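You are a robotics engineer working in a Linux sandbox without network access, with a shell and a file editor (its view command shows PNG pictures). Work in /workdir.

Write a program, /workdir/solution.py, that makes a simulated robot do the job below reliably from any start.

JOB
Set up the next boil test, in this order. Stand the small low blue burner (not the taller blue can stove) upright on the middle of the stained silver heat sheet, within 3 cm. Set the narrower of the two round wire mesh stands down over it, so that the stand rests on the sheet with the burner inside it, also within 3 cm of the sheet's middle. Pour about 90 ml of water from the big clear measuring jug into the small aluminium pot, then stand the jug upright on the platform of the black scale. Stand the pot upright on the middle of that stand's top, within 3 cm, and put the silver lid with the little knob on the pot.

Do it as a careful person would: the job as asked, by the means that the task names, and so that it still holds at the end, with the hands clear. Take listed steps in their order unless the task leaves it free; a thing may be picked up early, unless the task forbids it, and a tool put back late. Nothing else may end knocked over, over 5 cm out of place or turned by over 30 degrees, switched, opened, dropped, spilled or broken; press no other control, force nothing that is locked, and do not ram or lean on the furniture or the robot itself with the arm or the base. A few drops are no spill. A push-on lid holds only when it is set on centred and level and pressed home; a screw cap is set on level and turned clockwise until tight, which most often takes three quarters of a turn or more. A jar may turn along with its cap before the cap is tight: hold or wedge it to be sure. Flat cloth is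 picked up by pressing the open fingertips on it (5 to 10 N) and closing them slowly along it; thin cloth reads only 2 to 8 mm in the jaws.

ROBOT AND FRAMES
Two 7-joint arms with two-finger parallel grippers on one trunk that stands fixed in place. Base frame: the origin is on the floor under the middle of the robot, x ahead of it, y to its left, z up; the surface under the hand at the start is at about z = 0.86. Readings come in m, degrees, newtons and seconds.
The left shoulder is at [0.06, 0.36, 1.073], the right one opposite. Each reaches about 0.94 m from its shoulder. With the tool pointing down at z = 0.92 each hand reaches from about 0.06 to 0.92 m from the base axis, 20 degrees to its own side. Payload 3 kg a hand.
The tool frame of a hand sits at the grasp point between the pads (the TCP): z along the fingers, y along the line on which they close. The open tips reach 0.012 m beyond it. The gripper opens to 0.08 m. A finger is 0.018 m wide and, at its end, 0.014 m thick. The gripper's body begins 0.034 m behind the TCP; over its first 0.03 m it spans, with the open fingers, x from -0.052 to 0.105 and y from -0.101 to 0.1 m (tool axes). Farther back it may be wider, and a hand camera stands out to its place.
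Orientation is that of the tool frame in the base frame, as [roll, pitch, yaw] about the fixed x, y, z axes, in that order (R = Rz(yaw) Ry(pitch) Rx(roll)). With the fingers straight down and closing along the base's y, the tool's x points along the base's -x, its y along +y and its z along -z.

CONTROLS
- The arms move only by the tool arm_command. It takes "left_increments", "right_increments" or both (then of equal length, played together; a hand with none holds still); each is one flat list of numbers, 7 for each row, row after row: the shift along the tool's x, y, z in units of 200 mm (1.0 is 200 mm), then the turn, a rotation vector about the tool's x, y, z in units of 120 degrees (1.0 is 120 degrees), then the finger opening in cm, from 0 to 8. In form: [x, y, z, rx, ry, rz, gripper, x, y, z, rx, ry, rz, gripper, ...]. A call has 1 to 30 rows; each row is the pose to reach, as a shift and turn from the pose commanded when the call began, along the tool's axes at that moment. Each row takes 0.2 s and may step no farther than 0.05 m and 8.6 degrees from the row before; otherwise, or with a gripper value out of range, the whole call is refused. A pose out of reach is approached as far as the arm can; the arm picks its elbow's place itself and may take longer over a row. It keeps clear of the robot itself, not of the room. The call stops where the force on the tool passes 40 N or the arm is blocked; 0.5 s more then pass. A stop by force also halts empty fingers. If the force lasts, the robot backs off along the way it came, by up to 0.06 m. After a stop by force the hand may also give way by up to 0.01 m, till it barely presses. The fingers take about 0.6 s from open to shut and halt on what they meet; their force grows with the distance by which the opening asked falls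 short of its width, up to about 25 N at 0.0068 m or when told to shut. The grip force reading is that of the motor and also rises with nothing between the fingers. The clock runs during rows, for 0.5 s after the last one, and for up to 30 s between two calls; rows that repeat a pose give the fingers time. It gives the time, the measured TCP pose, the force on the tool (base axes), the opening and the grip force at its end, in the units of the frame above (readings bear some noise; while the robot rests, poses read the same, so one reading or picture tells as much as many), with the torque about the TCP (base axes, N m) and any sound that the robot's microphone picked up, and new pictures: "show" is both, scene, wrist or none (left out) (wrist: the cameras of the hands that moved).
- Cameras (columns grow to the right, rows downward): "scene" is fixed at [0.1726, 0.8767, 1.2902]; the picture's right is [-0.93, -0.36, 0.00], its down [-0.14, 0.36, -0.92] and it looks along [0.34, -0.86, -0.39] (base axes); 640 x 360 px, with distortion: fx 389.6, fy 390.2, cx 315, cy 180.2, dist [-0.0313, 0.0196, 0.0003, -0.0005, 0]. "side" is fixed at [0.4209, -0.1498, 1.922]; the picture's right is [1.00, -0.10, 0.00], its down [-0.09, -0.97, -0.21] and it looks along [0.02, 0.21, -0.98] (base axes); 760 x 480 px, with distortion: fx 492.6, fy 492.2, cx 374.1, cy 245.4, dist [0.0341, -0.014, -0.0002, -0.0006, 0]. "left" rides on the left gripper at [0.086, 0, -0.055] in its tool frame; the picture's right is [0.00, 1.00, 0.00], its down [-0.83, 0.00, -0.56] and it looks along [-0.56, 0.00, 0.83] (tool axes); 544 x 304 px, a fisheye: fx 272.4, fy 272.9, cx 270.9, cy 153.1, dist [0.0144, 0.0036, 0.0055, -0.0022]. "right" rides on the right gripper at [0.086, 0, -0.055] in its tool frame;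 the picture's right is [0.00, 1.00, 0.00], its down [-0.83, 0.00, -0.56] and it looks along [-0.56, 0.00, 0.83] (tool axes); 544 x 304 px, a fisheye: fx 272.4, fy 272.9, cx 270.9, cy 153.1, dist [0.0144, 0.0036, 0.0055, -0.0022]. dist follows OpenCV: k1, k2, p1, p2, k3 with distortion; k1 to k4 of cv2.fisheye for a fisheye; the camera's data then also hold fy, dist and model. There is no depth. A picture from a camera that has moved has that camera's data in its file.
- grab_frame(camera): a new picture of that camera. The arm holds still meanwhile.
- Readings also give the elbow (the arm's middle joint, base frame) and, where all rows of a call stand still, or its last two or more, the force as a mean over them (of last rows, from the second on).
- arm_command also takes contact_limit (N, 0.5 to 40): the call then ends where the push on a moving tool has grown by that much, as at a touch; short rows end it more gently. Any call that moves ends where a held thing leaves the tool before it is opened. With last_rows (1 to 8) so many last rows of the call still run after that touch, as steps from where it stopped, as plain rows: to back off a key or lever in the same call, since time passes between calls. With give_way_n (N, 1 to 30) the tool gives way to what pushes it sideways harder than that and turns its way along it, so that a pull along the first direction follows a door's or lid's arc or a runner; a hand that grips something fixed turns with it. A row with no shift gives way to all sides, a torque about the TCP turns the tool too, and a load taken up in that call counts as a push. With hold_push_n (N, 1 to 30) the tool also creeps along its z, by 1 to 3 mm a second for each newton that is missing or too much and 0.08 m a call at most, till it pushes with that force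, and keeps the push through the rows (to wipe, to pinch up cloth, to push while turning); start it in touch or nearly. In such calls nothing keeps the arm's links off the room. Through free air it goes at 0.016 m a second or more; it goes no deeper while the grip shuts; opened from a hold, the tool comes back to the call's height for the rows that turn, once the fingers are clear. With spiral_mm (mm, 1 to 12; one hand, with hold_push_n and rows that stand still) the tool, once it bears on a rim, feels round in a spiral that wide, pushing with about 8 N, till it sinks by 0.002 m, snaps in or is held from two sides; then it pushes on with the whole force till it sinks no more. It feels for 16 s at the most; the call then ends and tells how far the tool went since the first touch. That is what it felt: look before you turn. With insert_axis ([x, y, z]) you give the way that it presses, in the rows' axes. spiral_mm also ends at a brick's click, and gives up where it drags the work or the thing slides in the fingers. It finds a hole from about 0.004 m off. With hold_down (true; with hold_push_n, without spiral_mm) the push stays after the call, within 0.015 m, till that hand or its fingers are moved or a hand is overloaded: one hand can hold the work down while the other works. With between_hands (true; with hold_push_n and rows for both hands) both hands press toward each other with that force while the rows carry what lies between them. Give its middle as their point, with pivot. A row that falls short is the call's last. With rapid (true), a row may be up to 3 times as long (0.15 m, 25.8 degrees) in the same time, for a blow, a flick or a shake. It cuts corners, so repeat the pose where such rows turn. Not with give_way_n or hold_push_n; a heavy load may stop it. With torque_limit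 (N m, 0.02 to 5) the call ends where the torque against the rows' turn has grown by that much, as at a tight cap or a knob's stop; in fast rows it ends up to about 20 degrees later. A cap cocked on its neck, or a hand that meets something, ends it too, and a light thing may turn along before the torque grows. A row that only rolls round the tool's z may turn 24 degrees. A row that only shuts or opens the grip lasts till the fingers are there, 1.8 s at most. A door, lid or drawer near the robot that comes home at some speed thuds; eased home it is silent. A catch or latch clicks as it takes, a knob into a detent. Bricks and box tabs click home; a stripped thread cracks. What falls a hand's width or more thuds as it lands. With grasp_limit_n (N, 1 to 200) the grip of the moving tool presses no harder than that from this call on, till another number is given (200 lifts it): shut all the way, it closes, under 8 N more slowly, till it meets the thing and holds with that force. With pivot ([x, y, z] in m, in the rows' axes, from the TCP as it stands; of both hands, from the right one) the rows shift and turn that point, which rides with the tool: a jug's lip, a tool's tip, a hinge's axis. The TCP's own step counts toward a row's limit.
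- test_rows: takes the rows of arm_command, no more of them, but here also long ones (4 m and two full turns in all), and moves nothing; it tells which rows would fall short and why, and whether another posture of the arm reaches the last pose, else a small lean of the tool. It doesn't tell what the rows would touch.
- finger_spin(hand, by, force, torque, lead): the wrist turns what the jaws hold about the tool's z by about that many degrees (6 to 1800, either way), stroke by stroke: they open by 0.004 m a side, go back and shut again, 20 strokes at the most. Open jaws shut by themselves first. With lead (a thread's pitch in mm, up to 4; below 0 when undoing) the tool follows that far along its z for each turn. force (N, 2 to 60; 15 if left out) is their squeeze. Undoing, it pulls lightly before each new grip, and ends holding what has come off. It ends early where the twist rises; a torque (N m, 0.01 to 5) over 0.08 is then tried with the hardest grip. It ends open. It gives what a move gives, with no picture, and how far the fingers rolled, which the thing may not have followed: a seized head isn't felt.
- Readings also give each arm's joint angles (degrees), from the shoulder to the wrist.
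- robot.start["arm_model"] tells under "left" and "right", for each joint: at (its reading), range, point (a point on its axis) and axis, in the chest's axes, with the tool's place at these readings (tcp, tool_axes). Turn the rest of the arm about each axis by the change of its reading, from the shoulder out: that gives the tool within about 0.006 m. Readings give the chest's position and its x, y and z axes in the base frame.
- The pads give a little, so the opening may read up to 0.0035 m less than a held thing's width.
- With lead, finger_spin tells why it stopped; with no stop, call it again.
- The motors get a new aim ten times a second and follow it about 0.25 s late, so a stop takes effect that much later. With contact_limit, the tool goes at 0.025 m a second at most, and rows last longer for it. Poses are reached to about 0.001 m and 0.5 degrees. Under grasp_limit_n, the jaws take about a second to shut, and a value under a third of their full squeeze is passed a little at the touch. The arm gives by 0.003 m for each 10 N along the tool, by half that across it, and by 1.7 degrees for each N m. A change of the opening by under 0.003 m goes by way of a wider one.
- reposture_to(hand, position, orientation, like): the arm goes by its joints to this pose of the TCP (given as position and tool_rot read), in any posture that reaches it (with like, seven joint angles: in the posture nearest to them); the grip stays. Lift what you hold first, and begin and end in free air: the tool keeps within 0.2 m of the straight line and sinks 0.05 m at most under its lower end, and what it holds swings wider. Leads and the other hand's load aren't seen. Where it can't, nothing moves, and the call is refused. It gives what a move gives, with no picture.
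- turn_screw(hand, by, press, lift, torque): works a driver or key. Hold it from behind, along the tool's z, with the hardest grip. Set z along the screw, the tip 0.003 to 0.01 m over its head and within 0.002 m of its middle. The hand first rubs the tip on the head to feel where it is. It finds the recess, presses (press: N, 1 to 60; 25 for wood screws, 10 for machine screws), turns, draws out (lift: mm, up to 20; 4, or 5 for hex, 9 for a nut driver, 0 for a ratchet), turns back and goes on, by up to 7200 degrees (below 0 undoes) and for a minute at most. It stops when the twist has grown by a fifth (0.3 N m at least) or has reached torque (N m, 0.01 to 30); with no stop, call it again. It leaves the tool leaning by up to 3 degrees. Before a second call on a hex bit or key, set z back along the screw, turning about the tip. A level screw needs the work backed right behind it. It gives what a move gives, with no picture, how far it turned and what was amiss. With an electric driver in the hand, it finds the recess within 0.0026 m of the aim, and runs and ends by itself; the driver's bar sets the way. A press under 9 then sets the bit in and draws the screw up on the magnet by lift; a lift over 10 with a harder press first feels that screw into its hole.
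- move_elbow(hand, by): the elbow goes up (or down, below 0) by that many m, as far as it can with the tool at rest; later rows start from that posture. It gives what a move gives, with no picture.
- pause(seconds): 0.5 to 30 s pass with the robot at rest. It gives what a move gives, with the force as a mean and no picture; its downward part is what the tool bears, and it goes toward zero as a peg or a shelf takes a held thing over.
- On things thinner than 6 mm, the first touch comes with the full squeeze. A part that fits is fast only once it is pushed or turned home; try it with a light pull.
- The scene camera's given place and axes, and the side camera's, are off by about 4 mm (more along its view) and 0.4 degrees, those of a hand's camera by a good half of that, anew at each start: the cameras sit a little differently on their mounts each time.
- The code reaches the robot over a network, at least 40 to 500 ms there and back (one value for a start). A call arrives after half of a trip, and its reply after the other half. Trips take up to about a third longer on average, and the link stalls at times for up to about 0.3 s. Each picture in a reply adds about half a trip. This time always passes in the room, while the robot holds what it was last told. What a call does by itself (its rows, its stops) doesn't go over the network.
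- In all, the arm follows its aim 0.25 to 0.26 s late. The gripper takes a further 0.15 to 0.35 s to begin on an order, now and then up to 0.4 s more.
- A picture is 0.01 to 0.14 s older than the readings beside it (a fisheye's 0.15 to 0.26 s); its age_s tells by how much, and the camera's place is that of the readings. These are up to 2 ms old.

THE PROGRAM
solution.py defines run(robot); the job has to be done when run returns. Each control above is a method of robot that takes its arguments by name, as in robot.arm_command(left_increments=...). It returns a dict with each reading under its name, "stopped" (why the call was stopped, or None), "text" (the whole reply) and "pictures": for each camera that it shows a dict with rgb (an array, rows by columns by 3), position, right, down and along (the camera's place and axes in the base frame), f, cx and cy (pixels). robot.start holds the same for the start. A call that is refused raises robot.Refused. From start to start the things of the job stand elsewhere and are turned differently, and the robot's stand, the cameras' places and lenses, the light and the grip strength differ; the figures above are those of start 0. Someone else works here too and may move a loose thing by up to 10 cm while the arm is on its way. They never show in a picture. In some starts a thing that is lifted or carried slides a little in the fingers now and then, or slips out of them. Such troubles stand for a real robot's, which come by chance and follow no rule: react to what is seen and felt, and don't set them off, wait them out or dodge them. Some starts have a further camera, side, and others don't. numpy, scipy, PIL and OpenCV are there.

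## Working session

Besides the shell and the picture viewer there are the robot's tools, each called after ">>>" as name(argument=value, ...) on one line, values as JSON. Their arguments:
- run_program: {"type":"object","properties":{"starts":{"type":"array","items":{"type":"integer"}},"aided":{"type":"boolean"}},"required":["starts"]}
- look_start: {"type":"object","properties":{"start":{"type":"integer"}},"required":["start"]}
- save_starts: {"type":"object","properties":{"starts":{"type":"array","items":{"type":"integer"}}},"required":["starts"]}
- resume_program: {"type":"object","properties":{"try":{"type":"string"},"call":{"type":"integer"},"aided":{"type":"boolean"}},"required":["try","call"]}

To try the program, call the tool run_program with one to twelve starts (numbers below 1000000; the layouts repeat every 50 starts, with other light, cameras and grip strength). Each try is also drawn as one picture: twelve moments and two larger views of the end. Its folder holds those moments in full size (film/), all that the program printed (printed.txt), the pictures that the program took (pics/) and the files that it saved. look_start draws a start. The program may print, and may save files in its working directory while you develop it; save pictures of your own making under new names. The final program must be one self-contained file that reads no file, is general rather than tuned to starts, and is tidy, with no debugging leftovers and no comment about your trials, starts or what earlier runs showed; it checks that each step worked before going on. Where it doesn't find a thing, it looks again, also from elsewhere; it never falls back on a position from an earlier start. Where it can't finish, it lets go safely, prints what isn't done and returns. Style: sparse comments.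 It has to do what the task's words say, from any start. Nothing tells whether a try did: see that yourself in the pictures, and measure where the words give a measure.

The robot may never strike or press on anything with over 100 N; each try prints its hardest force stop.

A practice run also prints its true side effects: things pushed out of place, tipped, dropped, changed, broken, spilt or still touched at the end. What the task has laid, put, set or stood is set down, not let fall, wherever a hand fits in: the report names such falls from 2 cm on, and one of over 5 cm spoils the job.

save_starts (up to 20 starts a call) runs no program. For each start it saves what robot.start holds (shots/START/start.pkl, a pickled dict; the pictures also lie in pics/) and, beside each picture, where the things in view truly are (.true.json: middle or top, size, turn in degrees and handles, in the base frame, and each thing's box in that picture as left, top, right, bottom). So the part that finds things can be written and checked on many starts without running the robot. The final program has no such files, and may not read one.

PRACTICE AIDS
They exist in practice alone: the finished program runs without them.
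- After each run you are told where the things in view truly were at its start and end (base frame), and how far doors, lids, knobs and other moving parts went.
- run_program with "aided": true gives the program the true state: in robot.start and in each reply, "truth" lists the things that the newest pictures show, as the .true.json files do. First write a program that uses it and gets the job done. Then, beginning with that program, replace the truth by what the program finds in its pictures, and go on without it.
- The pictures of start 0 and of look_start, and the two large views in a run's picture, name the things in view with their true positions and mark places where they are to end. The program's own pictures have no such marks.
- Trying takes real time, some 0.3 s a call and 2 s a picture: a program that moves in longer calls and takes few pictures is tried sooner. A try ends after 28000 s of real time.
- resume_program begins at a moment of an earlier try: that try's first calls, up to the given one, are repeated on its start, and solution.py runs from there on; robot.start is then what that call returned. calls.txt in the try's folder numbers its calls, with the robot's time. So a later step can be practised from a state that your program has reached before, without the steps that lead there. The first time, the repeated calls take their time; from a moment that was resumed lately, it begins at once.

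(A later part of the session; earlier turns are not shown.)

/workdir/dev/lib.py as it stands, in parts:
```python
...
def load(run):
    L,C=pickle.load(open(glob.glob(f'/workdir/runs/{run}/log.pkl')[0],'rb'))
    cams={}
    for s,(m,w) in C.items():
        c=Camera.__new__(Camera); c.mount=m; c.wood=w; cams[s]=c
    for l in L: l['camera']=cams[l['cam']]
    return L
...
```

```bash
cd /workdir; cat dev/view.py dev/fit.py dev/eyes.py
```

```text
# Pictures

def blur(image, sigma):
    return cv2.GaussianBlur(image, (0, 0), sigma)


def sample(image, uv):
    """Bilinear look-up of pixel positions of any shape."""
    flat = uv.reshape(-1, 2).astype(np.float32)
    padded = np.resize(flat, (-(-len(flat) // 1024) * 1024, 2)).reshape(-1, 1024, 2)
    values = cv2.remap(image, padded, None, cv2.INTER_LINEAR, borderMode=cv2.BORDER_REPLICATE)
    return values.reshape(-1, *image.shape[2:])[:len(flat)].reshape(uv.shape[:-1] + image.shape[2:])


def tones(picture):
    """Brightness, redness and blueness, on a log scale."""
    logs = np.log(picture['rgb'].astype(np.float32) + 12)
    return blur(logs.mean(2), 0.6), blur(logs[..., 0] - logs[..., 1], 1), blur(logs[..., 2] - logs[..., 1], 1)


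class Camera:
    """What is learnt about a wrist camera: the bench's colour in it and its mount's shift (m) and turn (degrees)."""

    def __init__(self, picture):
        light, red, blue = tones(picture)
        wood = red > np.percentile(red, 80)
        self.wood = [np.median(tone[wood]) for tone in (light, red, blue)]
        self.mount = np.zeros(6)


class View:
    """A wrist camera's picture with its geometry and colour cues."""

    def __init__(self, picture, camera, tool, opening):
        self.picture, self.camera = picture, camera
        self.remount()
        self.light, self.red, self.blue = (tone - wood for tone, wood in zip(tones(picture), camera.wood))
        self.wiry = blur(np.minimum(cv2.morphologyEx(self.light, cv2.MORPH_BLACKHAT, np.ones((5, 5))), 0.06), 2)
        self.colour = np.dstack([self.light, 2 * self.red, 2 * self.blue])
        self.free = np.zeros_like(self.light)
        self.free[2:-2, 2:-2] = 1
        profile = ((-0.002, 0.013), (0.015, 0.013), (-0.002, -0.006), (0.026, -0.018), (0.012, -0.034), (0.03, -0.034))
        for side in (-1, 1):
            finger = np.array([(x, side * (opening / 2 + y), z) for x in (-0.011, 0.011) for y, z in profile])
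            self.free = self.without(tool[0] + finger @ tool[1].T).free

    def without(self, points):
        """The same view, blind to what the points enclose."""
        view = copy(self)
        view.free = self.free.copy()
        cv2.fillConvexPoly(view.free, cv2.convexHull(self.project(points).astype(np.int32)), 0)
        return view

    def shows(self, points):
        return sample(self.free, self.project(points)).mean(-1)

    def remount(self):
        axes = np.array([self.picture[k] for k in ('right', 'down', 'along')])
        self.origin = self.picture['position'] + self.camera.mount[:3] @ axes
        self.axes = turn(self.camera.mount[3:], 1) @ axes

    def distort(self, theta):
        return theta * np.polyval([*self.picture['dist'][::-1], 1], theta * theta)

    def project(self, points):
        x, y, z = np.moveaxis((points - self.origin) @ self.axes.T, -1, 0)
        r = np.hypot(x, y) + 1e-9
        scale = self.distort(np.arctan2(r, z)) / r
        c = self.picture
        return np.stack([c['cx'] + c['f'] * x * scale, c['cy'] + c['fy'] * y * scale], -1)

    def on_plane(self, uv, z):
        c = self.picture
        xy = (uv - [c['cx'], c['cy']]) / [c['f'], c['fy']]
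        bent = norm(xy) + 1e-9
        theta = bent
        for _ in range(6):
            theta = theta * bent / self.distort(theta)
        rays = np.concatenate([xy * (np.sin(theta) / bent)[..., None], np.cos(theta)[..., None]], -1) @ self.axes
        return self.origin + rays * ((z - self.origin[2]) / rays[..., 2])[..., None]


def calibrate(views, height):
    """Corrects the camera's mount so that the bench's grain agrees between its views; height gives the surface."""
    middle = np.mean([v.on_plane(np.array([v.picture['cx'], v.picture['cy']]), TABLE) for v in views], 0)
    span = np.arange(-0.25, 0.25, 0.001)
    grid = middle + np.stack(np.broadcast_arrays(span[None], span[:, None], 0.0), -1)
    maps = []
    for v in views:
        uv = v.project(grid)
        grain = sample(v.light, uv)
        grain = blur(grain, 1.2) - blur(grain, 5)
        grain /= np.sqrt(blur(grain ** 2, 10)) + 0.004
        usable = (sample(v.free, uv) > 0.99) & (norm(grid - v.origin) < 1.7 * (v.origin[2] - TABLE))
        maps.append((np.clip(128 + 40 * grain, 0, 255).astype(np.uint8), cv2.erode(usable.astype(np.uint8), np.ones((21, 21)))))
    pairs = []
    for i, j in zip(*np.triu_indices(len(views), 1)):
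        a = cv2.goodFeaturesToTrack(maps[i][0], 300, 0.05, 10, mask=maps[i][1] & maps[j][1], blockSize=13)
        if a is None:
            continue
        b, *_ = cv2.calcOpticalFlowPyrLK(maps[i][0], maps[j][0], a, None, winSize=(25, 25), maxLevel=1)
        a, b = a[:, 0], b[:, 0]
        alike = np.array([cv2.matchTemplate(*(cv2.getRectSubPix(maps[k][0], (25, 25), tuple(map(float, c))) for k, c in ((i, p), (j, q))),
                                            cv2.TM_CCOEFF_NORMED)[0, 0] for p, q in zip(a, b)])
        keep = (alike > 0.75) & (norm(a - b) < 12)
        a, b = (middle + np.pad(span[0] + 0.001 * c[keep], ((0, 0), (0, 1))) for c in (a, b))
        pairs.append((views[i], views[i].project(a), views[j], views[j].project(b), height(a)))

    def misfit(mount):
        views[0].camera.mount = mount
        for v in views:
            v.remount()
        gaps = [(v.on_plane(p, z) - w.on_plane(q, z))[:, :2].ravel() / 0.0005 for v, p, w, q, z in pairs]
        return np.concatenate([*gaps, mount / np.repeat([0.002, 0.25], 3)])

    mount = np.zeros(6)
    for scale in (4, 0.7):
        mount = least_squares(misfit, mount, loss='cauchy', f_scale=scale, x_scale=np.repeat([0.002, 0.25], 3)).x
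    misfit(mount)


# Models of the things: curves and patches that a picture has to show

@dataclass
class Cue:
    kind: str
    weight: float
    points: np.ndarray
    along: np.ndarray = None
    facing: bool = False


def circle(kind, weight, r, z, arc=None, across=None, count=36):
    """A level ring, or an oval with across; an arc (from, to) is counted from the side nearest the camera."""
    a = np.linspace(*arc, count // 2) if arc else np.arange(count) * 360 / count
    size = np.array([r, across or r, 0])
    return Cue(kind, weight, heading(a) * size + z * UP, heading(a + 90) * size / r, arc is not None)


def lines(kind, weight, ends, count=8, facing=False):
    ends = np.array(ends, float)
    share = (np.arange(count)[:, None, None] + 0.5) / count
    way = ends[:, 1] - ends[:, 0]
    return Cue(kind, weight, (ends[:, 0] + share * way).reshape(-1, 3), np.tile(way / norm(way)[:, None], (count, 1)), facing)


def both_sides(a, b):
    return [(a, b), (np.multiply(a, [1, -1, 1]), np.multiply(b, [1, -1, 1]))]


def border(corners, z):
    corners = [(x, y, z) for x, y in corners]
    return list(zip(corners, corners[1:] + corners[:1]))


def jug_model(poured):
    level = 0.0438 - 0.000125 * poured
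    return [circle('tint', 2, 0.0513, level, count=48), circle('tint', 1, 0.0505, 0.004, (-75, 75)),
            circle('grey', 1, 0.04, level, count=16), circle('faint', 1, 0.0586, 0.145, count=48)]


SHEET_CORNERS = [(-0.119, 0.180), (-0.119, -0.189), (0.118, -0.137), (0.118, -0.022), (0.056, 0.180)]
SCALE_CORNERS = [(0.058, 0.060), (-0.107, 0.060), (-0.107, -0.060), (0.058, -0.060)]
DISPLAY_CORNERS = [(-0.067, 0.026), (-0.091, 0.026), (-0.091, -0.026), (-0.067, -0.026)]
PATCHES = ('grey', 'wood', 'blue', 'brown', 'black', 'wiry', 'smooth')

MODELS = {
    'sheet': [lines('edge', 2, border(SHEET_CORNERS, 0), 12),
              lines('grey', 1, border(np.multiply(SHEET_CORNERS, 0.9), 0)),
              lines('wood', 1, border(np.multiply(SHEET_CORNERS, 1.1), 0))],
    'scale': [lines('edge', 1, border(SCALE_CORNERS, -0.002)), lines('edge', 1, border(DISPLAY_CORNERS, -0.002), 4),
              lines('grey', 1, border(np.multiply(SCALE_CORNERS, 0.85), 0)),
              lines('wood', 1, border(np.multiply(SCALE_CORNERS, 1.4), -0.018))],
    'burner': [circle('edge', 1, 0.0247, 0.0195), circle('edge', 1.5, 0.0147, 0.022),
               circle('edge', 0.7, 0.0239, 0.001, (-70, 70)), circle('blue', 0.7, 0.0235, 0.008, (-50, 50), count=12),
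               circle('black', 0.5, 0.010, 0.021, count=10), circle('grey', 0.5, 0.020, 0.021, count=12)],
    'lid': [circle('edge', 2.5, 0.0337, 0.0032), circle('edge', 0.7, 0.0068, 0.0193, (70, 290)),
            circle('grey', 0.7, 0.027, 0.004, count=16), circle('brown', 1, 0.003, 0.02, count=6)],
    'pot': [circle('bright', 2, 0.0322, 0.058, count=60), circle('brink', 2.5, 0.0313, 0.058, count=60),
            circle('edge', 0.5, 0.0321, 0.0003, (-70, 70)), circle('grey', 1, 0.025, 0.058, count=12)],
    'stand': [circle('line', 1, r, z, across=across, count=48) for r, across, z in (
        (0.0351, 0.0274, 0.0007), (0.0346, 0.027, 0.0123), (0.034, 0.0269, 0.024), (0.0335, 0.0267, 0.0357))],
    'jug': jug_model(0),
}
HANDLES = {
    'pot': [lines('edge', 1, both_sides((0.035, 0.0044, 0.0453), (0.0477, 0.0044, 0.0414))),
            lines('edge', 1, both_sides((0.0477, 0.0044, 0.0414), (0.0498, 0.0044, 0.0253))),
            lines('edge', 0.5, both_sides((0.0498, 0.0044, 0.0253), (0.035, 0.0044, 0.0189)))],
    'jug': [lines('tint', 2, both_sides((0.060, 0.0115, 0.134), (0.090, 0.0115, 0.134))),
            lines('tint', 1, both_sides((0.0914, 0.0115, 0.10), (0.0904, 0.0111, 0.04))),
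            lines('tint', 1, both_sides((0.1007, 0.0097, 0.12), (0.0985, 0.0086, 0.04))),
            lines('faint', 1, both_sides((-0.070, 0.006, 0.145), (-0.048, 0.034, 0.145)))],
}
WIRE = [circle('wiry', 1, 0.03, 0.008, count=8), circle('wiry', 1, 0.03, 0.028, count=8),
        circle('smooth', 0.5, 0.055, 0.018, count=8)]


def response(view, kind, uv, across):
    """How well the picture shows the cue at these pixels, from 0 to 1."""
    if kind in ('grey', 'wood'):
        grey = np.clip(-sample(view.red, uv) / 0.12 - 0.8, 0, 1)
        return grey if kind == 'grey' else 1 - grey
    if kind == 'blue':
        return np.clip(sample(view.blue, uv) / 0.25 - 1, 0, 1)
    if kind == 'brown':
        return np.clip(-sample(view.blue, uv) / 0.1 - 0.3, 0, 1)
    if kind == 'black':
        return np.clip(-sample(view.light, uv) / 0.4 - 0.7, 0, 1)
    if kind in ('wiry', 'smooth'):
        wiry = np.clip(sample(view.wiry, uv) / 0.015, 0, 1)
        return wiry if kind == 'wiry' else 1 - wiry
    lengthwise = across[..., ::-1] * [1, -1]
    if kind in ('edge', 'tint'):
        image, scale = (view.colour, 0.15) if kind == 'edge' else (view.red[..., None], 0.03)
        step, rough = (norm(np.atleast_3d(sample(image, uv + d) - sample(image, uv - d))) for d in (across, lengthwise))
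        value = np.maximum(step - rough, 0) / scale
    elif kind == 'brink':
        value = np.maximum(sample(view.light, uv - across) - sample(view.light, uv + across), 0) / 0.1
    else:
        image = {'bright': view.light, 'line': -view.light, 'faint': view.light - 3 * view.red}[kind]
        middle = sample(image, uv)
        a, b, c, d = (middle - sample(image, uv + k * way) for way in (across, lengthwise) for k in (-1.6, 1.6))
        value = np.maximum(a + b - (0.5 if kind == 'bright' else 1) * abs(a - b) - 0.5 * abs(c + d), 0) / 0.04
    return value / (1 + value)


def score(views, cues, poses, reach=1.0):
    """Geometric mean of the cues' responses for each pose: x, y, z, yaw, and leans about x and y."""
    lean = Rotation.from_rotvec(np.pad(poses[:, 4:], ((0, 0), (0, 1))), degrees=True).as_matrix()
    total = 0
    for cue in cues:
        shown, seen = 0.008, 0.08
        for view in views:
            yaw = azimuth(np.einsum('kji,kj->ki', lean, view.origin - poses[:, :3])) if cue.facing else poses[:, 3]
            axes = np.stack([heading(yaw), heading(yaw + 90), np.broadcast_to(UP, (len(poses), 3))], 1) @ lean.transpose(0, 2, 1)
            points = poses[:, None, :3] + cue.points @ axes
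            uv = view.project(points)
            across = None
            if cue.kind not in PATCHES:
                way = view.project(points + 1e-4 * cue.along @ axes) - uv
                across = reach * way[..., ::-1] * [1, -1] / (norm(way)[..., None] + 1e-12)
            visible = sample(view.free, uv)
            shown += (visible * response(view, cue.kind, uv, across)).mean(1)
            seen += visible.mean(1)
        total += cue.weight * np.log(shown / seen + 0.03)
    return np.exp(total / sum(cue.weight for cue in cues))


def refine(views, cues, pose, spread, rounds=10):
    """Best pose near the given one, and its score; spread is the doubt in each of the pose's numbers."""
    random = np.random.default_rng(0)
    free = np.flatnonzero(spread)
    cover = np.diag(np.square(spread)[free])
    best = np.array(pose, float)
    for k in range(rounds):
        poses = np.tile(best, (60 * len(free) + (500 if k == 0 else 0), 1))
        poses[1:, free] = random.multivariate_normal(best[free], cover, len(poses) - 1)
        scores = score(views, cues, poses, 2.0 if k < 2 else 1.4)
        top = poses[np.argsort(-scores)[:6 * len(free)]]
        gaps = (top - top[0])[:, free]
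        best, cover = top[0], 0.25 * cover + 0.75 * gaps.T @ gaps / len(gaps)
    return best, scores.max()


SCANS = {'sheet': (0.02, 15, 360), 'scale': (0.012, 15, 360), 'stand': (0.003, 30, 180), 'burner': (0.004, 1, 1),
         'lid': (0.003, 1, 1), 'pot': (0.004, 1, 1), 'jug': (0.005, 1, 1)}


def detect(views, cues, scan, low, high, z):
    """Best pose of the thing between two corners on the bench, and its score."""
    step, turn_step, period = scan
    axes = np.meshgrid(np.arange(low[0], high[0], step), np.arange(low[1], high[1], step), z, np.arange(0, period, turn_step), 0, 0)
    poses = np.stack(axes, -1).reshape(-1, 6)
    patches = [c for c in cues if c.kind in PATCHES] or WIRE
    rough = np.concatenate([score(views, patches, part) for part in np.array_split(poses, len(poses) // 5000 + 1)])
    poses = poses[np.argsort(-rough)[:max(3000, len(poses) // 20)]]
    spread = np.array([0.6 * step, 0.6 * step, 0, 0.5 * turn_step * (period > 1), 0, 0])
    poses = poses[np.argsort(-score(views, cues, poses, 2.0))[:200]]
    poses = np.tile(poses, (10, 1)) + 0.7 * spread * np.random.default_rng(0).normal(size=(10 * len(poses), 6))
    poses = poses[np.argsort(-score(views, cues, poses, 2.0))]
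    found = []
    while len(poses) and len(found) < 3:
        found.append(refine(views, cues, poses[0], 0.7 * spread, 7))
        poses = poses[norm(poses[:, :2] - poses[0, :2]) > 0.015]
    return max(found, key=lambda f: f[1])


# Finding things

SURE = {'sheet': 0.7, 'scale': 0.7, 'burner': 0.6, 'lid': 0.6, 'pot': 0.55, 'stand': 0.29, 'jug': 0.49}
BENCH = np.array([[0.15, -0.6], [0.92, 0.65]])


class Eyes:
    def __init__(self, robot):
        self.robot = robot
        self.cameras = {}
        self.models = dict(MODELS)
        self.sheet = None

    def view(self, arm, picture=None):
        if picture is None:
            arm.pause(0.5)
            picture = self.robot.grab_frame(camera=arm.side)['pictures'][arm.side]
        if arm.side not in self.cameras:
            self.cameras[arm.side] = Camera(picture)
        return View(picture, self.cameras[arm.side], arm.measured(), arm.read('opening'))

    def inset(self, points):
        """How far the points lie inside the sheet's border."""
        corners = np.pad(SHEET_CORNERS, ((0, 0), (0, 1))) @ self.sheet.axes.T + self.sheet.base
        polygon = corners[:, :2].astype(np.float32)
        return np.array([cv2.pointPolygonTest(polygon, (float(p[0]), float(p[1])), True) for p in points])

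    def surface(self, points):
        return np.where(self.inset(points) > 0, SHEET, TABLE)

    def fit(self, views, thing, spread):
        pose, sure = refine(views, self.models[thing.name], thing.pose, spread)
        return posed(thing.name, pose), sure

    def confirm(self, views, thing, strict=0.8):
        """The thing, if it is at about the place expected."""
        spin = {'stand': 6, 'sheet': 2, 'scale': 2}.get(thing.name, 0)
        seen, sure = self.fit(views, thing, [0.003, 0.003, 0, spin, 0, 0])
        if sure > strict * SURE[thing.name] and apart(seen.base, thing.base) < 0.008:
            return self.orient(views, seen)
        return None

    def seek(self, views, name, area=BENCH, yaw=0.0, strict=1.0):
        """The thing, wherever it stands within the area."""
        z = {'sheet': SHEET, 'scale': PLATFORM}.get(name, TABLE + 0.001)
        pose = detect(views, self.models[name], SCANS[name], *area, z)[0]
        if name in HANDLES:
            pose[3] = yaw
        if name not in ('sheet', 'scale'):
            pose[2] = self.surface([pose])[0]
        return self.confirm(views, posed(name, pose), strict)

    def orient(self, views, thing):
        """Turns the thing to where its handle shows."""
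        if thing.name not in HANDLES:
            return thing
        if thing.name == 'pot':
            views = [v.without(thing.base + ring(0.0345, 0.058)) for v in views]
        turns = np.arange(-180, 180, 1.0)
        poses = thing.pose + np.outer(turns, [0, 0, 0, 1, 0, 0])
        scores = score(views, HANDLES[thing.name], poses, 1.4)
        best = np.argmax(scores * np.where(abs(turns) < 20, 1.4, 1))
        return posed(thing.name, poses[best]) if scores[best] > 0.27 else thing

    def held(self, view, thing):
        """The thing as it hangs in the hand; it counts as leaning only if that fits clearly better."""
        spin = 3 * (thing.name == 'stand')
        seen, sure = self.fit([view], thing, [0.002, 0.002, 0.003, spin, 0, 0])
        leaning, surer = self.fit([view], seen, [0.004, 0.004, 0.005, spin, 5, 5])
        if surer > 1.18 * sure and thing.name != 'jug':
            seen, sure = leaning, surer
        return seen if sure > 0.8 * SURE[thing.name] else None

    def bare(self, views, spots):
        """Which spots some view shows as empty wood."""
        poses = np.pad(spots, ((0, 0), (0, 3)))
        patch = Cue('wood', 1, np.concatenate([ring(r, 0, 16) for r in (0.015, 0.03, 0.045)]))
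        return np.max([score([v], [patch], poses) for v in views], 0) > 0.93
```

```bash
cd /workdir; cat dev/lib.py dev/mont.py dev/ls.py dev/w2.py; sed -n '/== pour/,/== place_jug/p' runs/015_start35/dbg.txt | cut -c1-200; ls runs/015_start35; cat runs/015_start35/printed.txt | tail -30
```

```text
import sys, pickle, glob, os
_D='/workdir/dev/'
for _f in ('core.py','view.py','fit.py','eyes.py','job.py'):
    exec(compile(open(_D+_f).read(),_f,'exec'))
from mont import mont
def load(run):
    L,C=pickle.load(open(glob.glob(f'/workdir/runs/{run}/log.pkl')[0],'rb'))
    cams={}
    for s,(m,w) in C.items():
        c=Camera.__new__(Camera); c.mount=m; c.wood=w; cams[s]=c
    for l in L: l['camera']=cams[l['cam']]
    return L
def mk(l):
    s=l['state']; h=l['cam']
    tool=(np.array(s[h+'_position']),Rotation.from_euler('xyz',s[h+'_tool_rot'],degrees=True).as_matrix())
    return View(l['pic'],l['camera'],tool,s[h+'_opening'])
def zoom(v,centre,half_px=80,k=4,curves=(),img=None,txt=''):
    c=v.project(np.asarray(centre)); x0=int(c[0]-half_px); y0=int(c[1]-half_px)
    M=np.array([[k,0,-k*x0],[0,k,-k*y0]],float)
    im=cv2.warpAffine(v.picture['rgb'][...,::-1].copy() if img is None else img,M,(int(2*half_px*k),int(2*half_px*k)),flags=cv2.INTER_CUBIC)
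    cols=[(0,255,0),(0,0,255),(255,255,0),(0,255,255),(255,0,255),(255,128,0)]
    for i,P in enumerate(curves):
        for p in (v.project(P)-[x0,y0])*k: cv2.circle(im,(int(round(p[0])),int(round(p[1]))),1,cols[i%6],-1)
    cv2.putText(im,txt,(3,12),0,0.45,(0,255,255))
    return im
NAMES = {'burner': 'small blue burner', 'stand': 'small mesh pot stand', 'pot': 'aluminium pot', 'lid': 'aluminium pot lid', 'jug': 'water jug', 'scale': 'scale platform','sheet':'aluminium heat sheet'}
def true_pose(T,name):
    t=T[NAMES[name]]
    if name=='scale': return np.array([*t['top'],t['yaw']+90,0,0])
    if name=='sheet': return np.array([t['centre'][0]+0.001,t['centre'][1]+0.0055,SHEET,t['yaw']+90,0,0])
    hh={'burner':0.011,'lid':0.0105,'pot':0.0293,'stand':0.0183,'jug':0.0723}[name]
    b=at(t['centre'],t['centre'][2]-hh); yaw=t['yaw']
    for z in (TABLE,SHEET,PLATFORM):
        if abs(b[2]-z)<0.0009: b[2]=z
    if name=='jug': b=b-0.0145*heading(yaw)
    if name=='pot': b=b-0.0051*heading(yaw+90)-0.0018*heading(yaw); yaw+=125
    return np.array([*b,yaw,0,0])
def model_pts(v,cues,pose):
    out=[]
    lean=turn([pose[4],pose[5],0],1)
    for c in cues:
        if c.kind in PATCHES: continue
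        yaw=azimuth(lean.T@(v.origin-pose[:3])) if c.facing else pose[3]
        out.append(pose[:3]+c.points@(lean@turn(UP,yaw)).T)
    return out
def bgr(l): return l['pic']['rgb'][...,::-1].copy()
np.set_printoptions(precision=2,suppress=True,linewidth=200)
import sys,pickle,cv2,glob,numpy as np
def mont(ims,cols,out='/workdir/m.png',scale=1):
    h=max(i.shape[0] for i in ims); w=max(i.shape[1] for i in ims)
    ims=[cv2.copyMakeBorder(i,0,h-i.shape[0],0,w-i.shape[1],0) for i in ims]
    while len(ims)%cols: ims.append(np.zeros_like(ims[0]))
    m=np.vstack([np.hstack(ims[i:i+cols]) for i in range(0,len(ims),cols)])
    if scale!=1: m=cv2.resize(m,None,fx=scale,fy=scale,interpolation=cv2.INTER_CUBIC if scale>1 else cv2.INTER_AREA)
    cv2.imwrite(out,m)
if __name__=='__main__':
    L,_=pickle.load(open(glob.glob('/workdir/runs/'+sys.argv[1]+'/log.pkl')[0],'rb'))
    idx=eval(sys.argv[2]); cols=int(sys.argv[3]); sc=float(sys.argv[4]) if len(sys.argv)>4 else 1
    ims=[]
    for i in idx:
        if i>=len(L): break
        im=L[i]['pic']['rgb'][...,::-1].copy(); cv2.putText(im,f"{i} {L[i]['tag']}",(3,12),0,0.4,(0,255,255),1); ims.append(im)
    mont(ims,cols,'/workdir/m.png',sc)
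import sys,pickle,glob
L,_=pickle.load(open(glob.glob('/workdir/runs/'+sys.argv[1]+'/log.pkl')[0],'rb'))
print(' | '.join(f"{i} {l['tag'].replace('<g','')} {l['cam'][0]} {l.get('t',0):.0f}" for i,l in enumerate(L)))
from lib import *
runs=sys.argv[1:]
H=np.arange(0.002,0.056,0.00025)
def wall(v,p):
    a=azimuth(p[:3]-v.origin)+np.arange(-55,55,2.0)
    P=p[:3]+0.0312*heading(a)[None]+H[:,None,None]*UP
    return sample(v.picture['rgb'].astype(np.float32),v.project(P))
out=[]
for k,r in enumerate(runs):
    L=load(r); ref=None
    for i,l in enumerate(L):
        if l['tag'].startswith('look<pour'):
            v=mk(l); p,s=refine([v],MODELS['pot'],true_pose(l['truth'],'pot'),[.001,.001,0,0,0,0])
            w=wall(v,p)
            if ref is None: ref=w; continue
            im=np.full((len(H),130,3),255,np.uint8)
            for h in range(5,56,5):
                y=len(H)-1-int((h/1000-0.002)/0.00025); im[y]=200; cv2.putText(im,str(h),(0,y),0,0.3,(0,0,0))
            im[:,30]=150
            for c,col in enumerate(((0,0,255),(0,160,0),(255,0,0))):
                d=np.median((w-ref)[...,c],1); cv2.polylines(im,[np.stack([30+3*d,len(H)-1-np.arange(len(H))],1).astype(np.int32)],False,col)
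            cv2.putText(im,f'{r[4:]} {i}',(35,10),0,0.35,(0,0,0))
            out.append(np.hstack([np.clip(w[::-1,:,::-1]*1.6,0,255).astype(np.uint8),np.clip(100+4*(w-ref)[::-1,:,::-1],0,255).astype(np.uint8),im]))
mont(out,4,scale=1.6)
187/401 == pour
198/411 pic 25 look<hold<pour
198/411   fit jug 0.69 shift [ 0.1 -0.   0. ] err [1.  1.5 0.3] 0d tilt 0 
198/411   orient jug 98->94 err [1.  1.5 0.3] -4d tilt 0
201/415 pic 26 look<hold<pour
201/415   fit pot 0.60 shift [2.  1.1 0. ] err [2.1 0.9 0.3] 1d tilt 0 
201/415   fit jug 0.65 shift [-0.  0.  0.] err [0.9 1.6 0.3] -4d tilt 0 
201/415   orient jug 94->99 err [0.9 1.6 0.3] 1d tilt 0
208/421 fingers 0 0.0482 None
210/426 pic 27 regard_load<hold<pour
210/426   fit jug 0.58 shift [ 0.2  0.4 -0.8] err [ 1.1 -1.4 -1.1] 1d tilt 1 
210/426   fit jug 0.58 shift [0. 0. 0.] err [ 1.1 -1.4 -1.1] 1d tilt 1 [-0.3 -0.1]
246/472 weigh 30 4.52
277/519 weigh 30 4.52
307/552 weigh 30 4.5
307/552 gauge 0.0
308/556 pic 28 regard_load<pour<g
308/556   fit jug 0.54 shift [ 1.   2.1 -0.2] err [ 2.7  0.2 -1.1] 1d tilt 1 
308/556   fit jug 0.55 shift [-2.7  0.1 -0.1] err [ 0.   0.3 -1.2] 1d tilt 1 [-0.5  3.1]
310/560 pic 29 look<pour<g
310/560   fit pot 0.76 shift [0.5 1.4 0. ] err [0.6 1.2 0.3] 1d tilt 0 
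310/560 tip [-82.1   7.6  56.8  59. ] water 0.0 onset 56.8
335/638 == pour
367/687 weigh 30 4.56
367/687 gauge 0.0
368/693 pic 30 regard_load<pour<g
368/694   fit jug 0.53 shift [-0.3  1.9  0.5] err [ 2.2  2.2 -0. ] 1d tilt 1 
368/694   fit jug 0.54 shift [-0.1 -0.7 -1.1] err [ 2.1  1.5 -1.1] 1d tilt 1 [ 0.4 -0. ]
370/701 pic 31 look<pour<g
370/701   fit pot 0.76 shift [0.2 0.2 0. ] err [0.8 1.4 0.3] 1d tilt 0 
370/701 tip [-82.    7.9  59.   61.3] water 0.0 onset 59.05
395/851 == pour
428/890 weigh 30 4.21
428/890 gauge 30.9
429/894 pic 32 regard_load<pour<g
429/894   fit jug 0.52 shift [ 0.5 -0.6 -0.3] err [ 2.5  1.7 -0.1] 0d tilt 1 
429/895   fit jug 0.56 shift [-0.7  0.4 -2.9] err [ 1.8  2.1 -3. ] 0d tilt 1 [1.4 0.7]
430/898 pic 33 look<pour<g
430/898   fit pot 0.77 shift [-0.1 -0.   0. ] err [0.7 1.4 0.3] 1d tilt 0 
430/898 tip [-82.    8.1  61.3  64. ] water 30.9 onset 59.89
456/1008 == pour
488/1045 weigh 30 3.28
519/1087 weigh 30 3.27
519/1087 gauge 126.2
520/1093 pic 34 regard_load<pour<g
520/1093   fit jug 0.44 shift [ 1.   3.4 -5.2] err [ 3.4  3.7 -1.1] 0d tilt 3 
520/1093   fit jug 0.53 shift [-3.8  0.4  1.9] err [-0.4  4.1  0.8] 0d tilt 3 [2.6 4.4]
521/1098 pic 35 look<pour<g
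521/1098   fit pot 0.76 shift [-0.1  0.1  0. ] err [0.6 1.5 0.3] 1d tilt 0 
521/1098 == place_jug
calls.pkl
calls.txt
dbg.txt
film
film.png
log.pkl
pics
printed.txt
solution.py
620/1316 end water 126.2 setbacks []
```

```bash
cd /workdir; cat > dev/p1.py <<'E'
from lib import *
run=sys.argv[1]
C=pickle.load(open(f'/workdir/runs/{run}/calls.pkl','rb'))
pos=None
for i,(k,kw,r) in enumerate(C):
    if 'right_position' in r: 
        pos=np.array(r['right_position']); R=Rotation.from_euler('xyz',r['right_tool_rot'],degrees=True).as_matrix(); op=r['right_opening']; t=r['time']; mo=R.T@np.array(r['right_moment']); F=r['right_wrist_force']; ff=r['right_finger_force']
    if pos is None or op>0.06 or op<0.03: continue
    j=[x for x in r.get('truth') or [] if x['name']=='water jug']
    s=''
    if j: j=j[0]; s=f"{(R.T@(np.array(j['centre'])-pos))*1000} tilt {j.get('tilt')} yaw {j['yaw']} " + str({a:b for a,b in j.items() if a not in('name','centre','tilt','yaw','box','size','top','handles')})
    print(i,k[:5],f'{t:.0f}',f'tool tilt {np.degrees(np.arccos(-R[2,2])):.2f} op {op:.4f} ff {ff}',mo,s)
E
cd dev; python3 p1.py 015_start35 | cut -c1-170
```

```text
111 arm_c 208 tool tilt 0.32 op 0.0482 ff 33.1 [-0.16 -0.05 -0.  ] [  0.16 -62.53  43.57] tilt 1 yaw 98.0 {'foot_top_z': [0.859, 1.006]}
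112 arm_c 209 tool tilt 0.00 op 0.0482 ff 32.7 [-0.32  0.02  0.01] [  0.72 -62.67  44.  ] tilt 1 yaw 98.0 {'foot_top_z': [0.874, 1.022]}
113 pause 210 tool tilt 0.00 op 0.0482 ff 33.2 [-0.32 -0.   -0.03] [ -0.1 -62.6  43.9] tilt 1 yaw 98.0 {'foot_top_z': [0.874, 1.022]}
114 grab_ 210 tool tilt 0.00 op 0.0482 ff 33.2 [-0.32 -0.   -0.03] [ -0.1 -62.6  43.9] tilt 1 yaw 98.0 {'foot_top_z': [0.874, 1.022]}
115 arm_c 212 tool tilt 0.00 op 0.0482 ff 33.4 [-0.34 -0.   -0.02] [  0.47 -63.02  43.6 ] tilt 1 yaw 98.0 {'foot_top_z': [0.935, 1.083]}
116 arm_c 216 tool tilt 0.22 op 0.0483 ff 32.2 [-0.35  0.01 -0.01] [  0.34 -62.19  43.52] tilt 1 yaw 97.0 {'foot_top_z': [0.957, 1.106]}
117 pause 246 tool tilt 0.22 op 0.0483 ff 32.6 [-0.34  0.    0.  ] [  0.34 -62.19  44.02] tilt 1 yaw 97.0 {'foot_top_z': [0.958, 1.106]}
118 pause 277 tool tilt 0.22 op 0.0483 ff 32.6 [-0.34  0.   -0.04] [  0.34 -62.19  44.02] tilt 1 yaw 97.0 {'foot_top_z': [0.958, 1.106]}
119 pause 307 tool tilt 0.22 op 0.0482 ff 32.7 [-0.33 -0.04  0.  ] [  0.35 -62.29  44.02] tilt 1 yaw 97.0 {'foot_top_z': [0.958, 1.105]}
120 pause 308 tool tilt 0.22 op 0.0482 ff 33.0 [-0.34  0.01 -0.01] [  0.35 -62.29  44.02] tilt 1 yaw 97.0 {'foot_top_z': [0.958, 1.105]}
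121 grab_ 308 tool tilt 0.22 op 0.0482 ff 33.0 [-0.34  0.01 -0.01] [  0.35 -62.29  44.02] tilt 1 yaw 97.0 {'foot_top_z': [0.958, 1.105]}
122 pause 310 tool tilt 0.22 op 0.0482 ff 32.5 [-0.29 -0.01  0.  ] [  0.35 -62.29  44.02] tilt 1 yaw 97.0 {'foot_top_z': [0.958, 1.105]}
123 grab_ 310 tool tilt 0.22 op 0.0482 ff 32.5 [-0.29 -0.01  0.  ] [  0.35 -62.29  44.02] tilt 1 yaw 97.0 {'foot_top_z': [0.958, 1.105]}
124 arm_c 312 tool tilt 0.30 op 0.0482 ff 32.9 [-0.36  0.02 -0.02] [  0.47 -62.65  44.37] tilt 0 yaw 97.0 {'foot_top_z': [0.937, 1.083]}
125 arm_c 319 tool tilt 54.40 op 0.0482 ff 32.5 [ 0.05 -0.03 -0.02] [  0.06 -62.54  44.23] tilt 54 yaw 96.0 {'foot_top_z': [0.872, 1.098]}
126 arm_c 325 tool tilt 59.30 op 0.0482 ff 33.1 [ 0.06 -0.01 -0.01] [  0.32 -62.95  44.61] tilt 59 yaw 96.0 {'foot_top_z': [0.87, 1.095]}
127 arm_c 327 tool tilt 59.30 op 0.0482 ff 32.5 [ 0.07 -0.04 -0.  ] [  0.32 -62.95  44.61] tilt 59 yaw 96.0 {'foot_top_z': [0.87, 1.095]}
128 arm_c 333 tool tilt 10.50 op 0.0482 ff 32.8 [-0.3 -0.   0. ] [  0.01 -62.26  44.6 ] tilt 10 yaw 97.0 {'foot_top_z': [0.933, 1.107]}
129 arm_c 335 tool tilt 0.51 op 0.0482 ff 32.6 [-0.32 -0.02 -0.04] [  0.26 -62.69  44.76] tilt 0 yaw 97.0 {'foot_top_z': [0.937, 1.084]}
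130 arm_c 337 tool tilt 0.22 op 0.0482 ff 32.3 [-0.31  0.02 -0.02] [ -0.01 -62.19  44.71] tilt 1 yaw 97.0 {'foot_top_z': [0.958, 1.104]}
131 pause 367 tool tilt 0.22 op 0.0482 ff 32.6 [-0.32 -0.02 -0.01] [  0.1  -62.28  44.81] tilt 1 yaw 97.0 {'foot_top_z': [0.958, 1.104]}
132 pause 368 tool tilt 0.22 op 0.0482 ff 32.1 [-0.32  0.02  0.  ] [  0.1  -62.28  44.71] tilt 1 yaw 97.0 {'foot_top_z': [0.958, 1.104]}
133 grab_ 368 tool tilt 0.22 op 0.0482 ff 32.1 [-0.32  0.02  0.  ] [  0.1  -62.28  44.71] tilt 1 yaw 97.0 {'foot_top_z': [0.958, 1.104]}
134 pause 370 tool tilt 0.22 op 0.0482 ff 32.1 [-0.31 -0.02  0.  ] [  0.1  -62.28  44.71] tilt 1 yaw 97.0 {'foot_top_z': [0.958, 1.104]}
135 grab_ 370 tool tilt 0.22 op 0.0482 ff 32.1 [-0.31 -0.02  0.  ] [  0.1  -62.28  44.71] tilt 1 yaw 97.0 {'foot_top_z': [0.958, 1.104]}
136 arm_c 372 tool tilt 0.40 op 0.0482 ff 33.1 [-0.31 -0.01 -0.  ] [  0.14 -62.31  44.47] tilt 1 yaw 97.0 {'foot_top_z': [0.935, 1.082]}
137 arm_c 379 tool tilt 56.70 op 0.0479 ff 33.0 [ 0.    0.01 -0.02] [ -0.58 -62.16  45.25] tilt 57 yaw 97.0 {'foot_top_z': [0.869, 1.095]}
138 arm_c 386 tool tilt 61.50 op 0.0479 ff 32.3 [ 0.06 -0.01  0.03] [  0.21 -61.79  44.22] tilt 62 yaw 96.0 {'foot_top_z': [0.868, 1.091]}
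139 arm_c 387 tool tilt 61.50 op 0.0479 ff 32.0 [ 0.08 -0.02  0.02] [  0.21 -61.79  44.22] tilt 62 yaw 96.0 {'foot_top_z': [0.868, 1.091]}
140 arm_c 394 tool tilt 10.70 op 0.0479 ff 31.9 [-0.23  0.   -0.02] [  0.42 -61.87  45.2 ] tilt 11 yaw 97.0 {'foot_top_z': [0.933, 1.108]}
141 arm_c 395 tool tilt 0.61 op 0.0479 ff 32.1 [-0.34 -0.01  0.01] [ -0.63 -62.09  44.65] tilt 1 yaw 97.0 {'foot_top_z': [0.935, 1.083]}
142 arm_c 397 tool tilt 0.20 op 0.0479 ff 32.1 [-0.33  0.   -0.03] [  0.16 -61.82  44.3 ] tilt 1 yaw 98.0 {'foot_top_z': [0.957, 1.104]}
143 pause 428 tool tilt 0.20 op 0.0479 ff 32.2 [-0.34  0.01  0.01] [  0.03 -62.25  44.9 ] tilt 1 yaw 98.0 {'foot_top_z': [0.958, 1.104]}
144 pause 429 tool tilt 0.20 op 0.0479 ff 32.0 [-0.28 -0.01  0.02] [  0.03 -62.25  44.9 ] tilt 1 yaw 98.0 {'foot_top_z': [0.958, 1.104]}
145 grab_ 429 tool tilt 0.20 op 0.0479 ff 32.0 [-0.28 -0.01  0.02] [  0.03 -62.25  44.9 ] tilt 1 yaw 98.0 {'foot_top_z': [0.958, 1.104]}
146 pause 430 tool tilt 0.20 op 0.0479 ff 32.1 [-0.33  0.    0.02] [  0.03 -62.25  44.8 ] tilt 1 yaw 98.0 {'foot_top_z': [0.958, 1.104]}
147 grab_ 430 tool tilt 0.20 op 0.0479 ff 32.1 [-0.33  0.    0.02] [  0.03 -62.25  44.8 ] tilt 1 yaw 98.0 {'foot_top_z': [0.958, 1.104]}
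148 arm_c 432 tool tilt 0.32 op 0.0479 ff 32.1 [-0.32  0.02 -0.  ] [ -0.02 -62.36  44.87] tilt 1 yaw 98.0 {'foot_top_z': [0.935, 1.083]}
149 arm_c 439 tool tilt 59.00 op 0.0478 ff 31.1 [0.04 0.02 0.05] [ -0.26 -60.34  48.89] tilt 62 yaw 97.0 {'foot_top_z': [0.87, 1.092]}
150 arm_c 446 tool tilt 64.20 op 0.0478 ff 31.2 [ 0.08 -0.01 -0.02] [ -0.13 -60.29  48.53] tilt 67 yaw 97.0 {'foot_top_z': [0.874, 1.091]}
151 arm_c 447 tool tilt 64.20 op 0.0478 ff 30.8 [0.08 0.01 0.04] [ -0.13 -60.38  48.57] tilt 67 yaw 97.0 {'foot_top_z': [0.874, 1.091]}
152 arm_c 454 tool tilt 13.10 op 0.0478 ff 31.0 [-0.17 -0.   -0.  ] [ -0.16 -60.    48.26] tilt 16 yaw 97.0 {'foot_top_z': [0.925, 1.112]}
153 arm_c 456 tool tilt 0.51 op 0.0478 ff 30.5 [-0.25  0.01 -0.01] [ -0.57 -60.4   48.28] tilt 3 yaw 97.0 {'foot_top_z': [0.928, 1.083]}
154 arm_c 458 tool tilt 0.14 op 0.0478 ff 31.1 [-0.21 -0.01  0.01] [ -0.07 -60.57  48.29] tilt 3 yaw 97.0 {'foot_top_z': [0.95, 1.104]}
155 pause 488 tool tilt 0.14 op 0.0478 ff 31.0 [-0.23 -0.    0.01] [  0.17 -60.75  48.19] tilt 3 yaw 98.0 {'foot_top_z': [0.95, 1.103]}
156 pause 519 tool tilt 0.14 op 0.0478 ff 31.1 [-0.2   0.   -0.02] [  0.16 -60.76  49.19] tilt 3 yaw 98.0 {'foot_top_z': [0.95, 1.103]}
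157 pause 520 tool tilt 0.14 op 0.0478 ff 30.7 [-0.22  0.01  0.04] [  0.16 -60.76  49.19] tilt 3 yaw 98.0 {'foot_top_z': [0.95, 1.103]}
158 grab_ 520 tool tilt 0.14 op 0.0478 ff 30.7 [-0.22  0.01  0.04] [  0.16 -60.76  49.19] tilt 3 yaw 98.0 {'foot_top_z': [0.95, 1.103]}
159 pause 521 tool tilt 0.14 op 0.0478 ff 31.2 [-0.26  0.   -0.01] [  0.16 -60.76  49.19] tilt 3 yaw 98.0 {'foot_top_z': [0.95, 1.103]}
160 grab_ 521 tool tilt 0.14 op 0.0478 ff 31.2 [-0.26  0.   -0.01] [  0.16 -60.76  49.19] tilt 3 yaw 98.0 {'foot_top_z': [0.95, 1.103]}
161 arm_c 524 tool tilt 0.10 op 0.0478 ff 31.0 [-0.25  0.01 -0.01] [ -0.74 -60.27  48.3 ] tilt 3 yaw 99.0 {'foot_top_z': [0.891, 1.045]}
162 pause 525 tool tilt 0.10 op 0.0478 ff 30.7 [-0.22  0.   -0.01] [  0.   -60.45  48.2 ] tilt 3 yaw 99.0 {'foot_top_z': [0.891, 1.044]}
163 grab_ 525 tool tilt 0.10 op 0.0478 ff 30.7 [-0.22  0.   -0.01] [  0.   -60.45  48.2 ] tilt 3 yaw 99.0 {'foot_top_z': [0.891, 1.044]}
164 arm_c 526 tool tilt 0.41 op 0.0478 ff 31.7 [-0.23 -0.01 -0.03] [  0.03 -60.38  48.68] tilt 3 yaw 99.0 {'foot_top_z': [0.885, 1.039]}
165 arm_c 528 tool tilt 0.22 op 0.0478 ff 31.3 [-0.11 -0.04 -0.03] [  0.27 -60.39  48.39] tilt 3 yaw 99.0 {'foot_top_z': [0.877, 1.031]}
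```

```bash
cd /workdir; python3 dev/mont.py 015_start35 "[27,28,30,32,34,36]" 2 1.4
```

```text
(no output)
```

View /workdir/m.png

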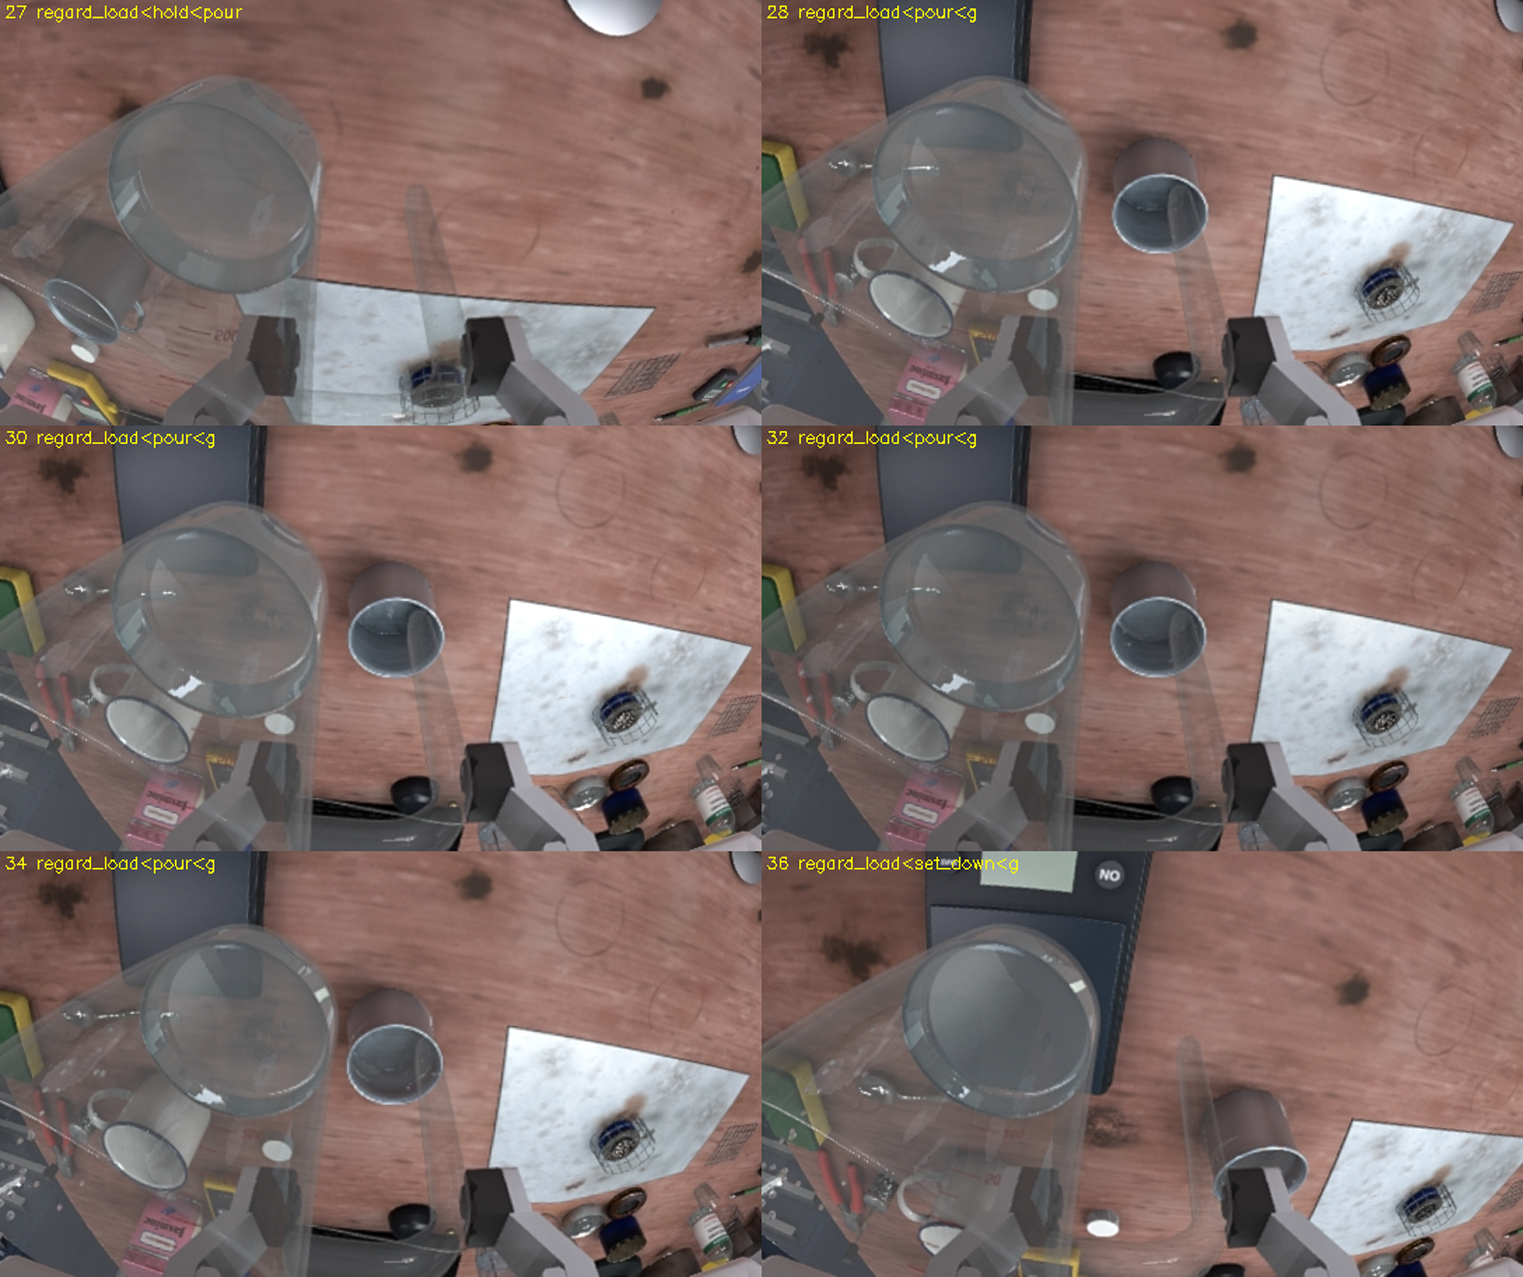

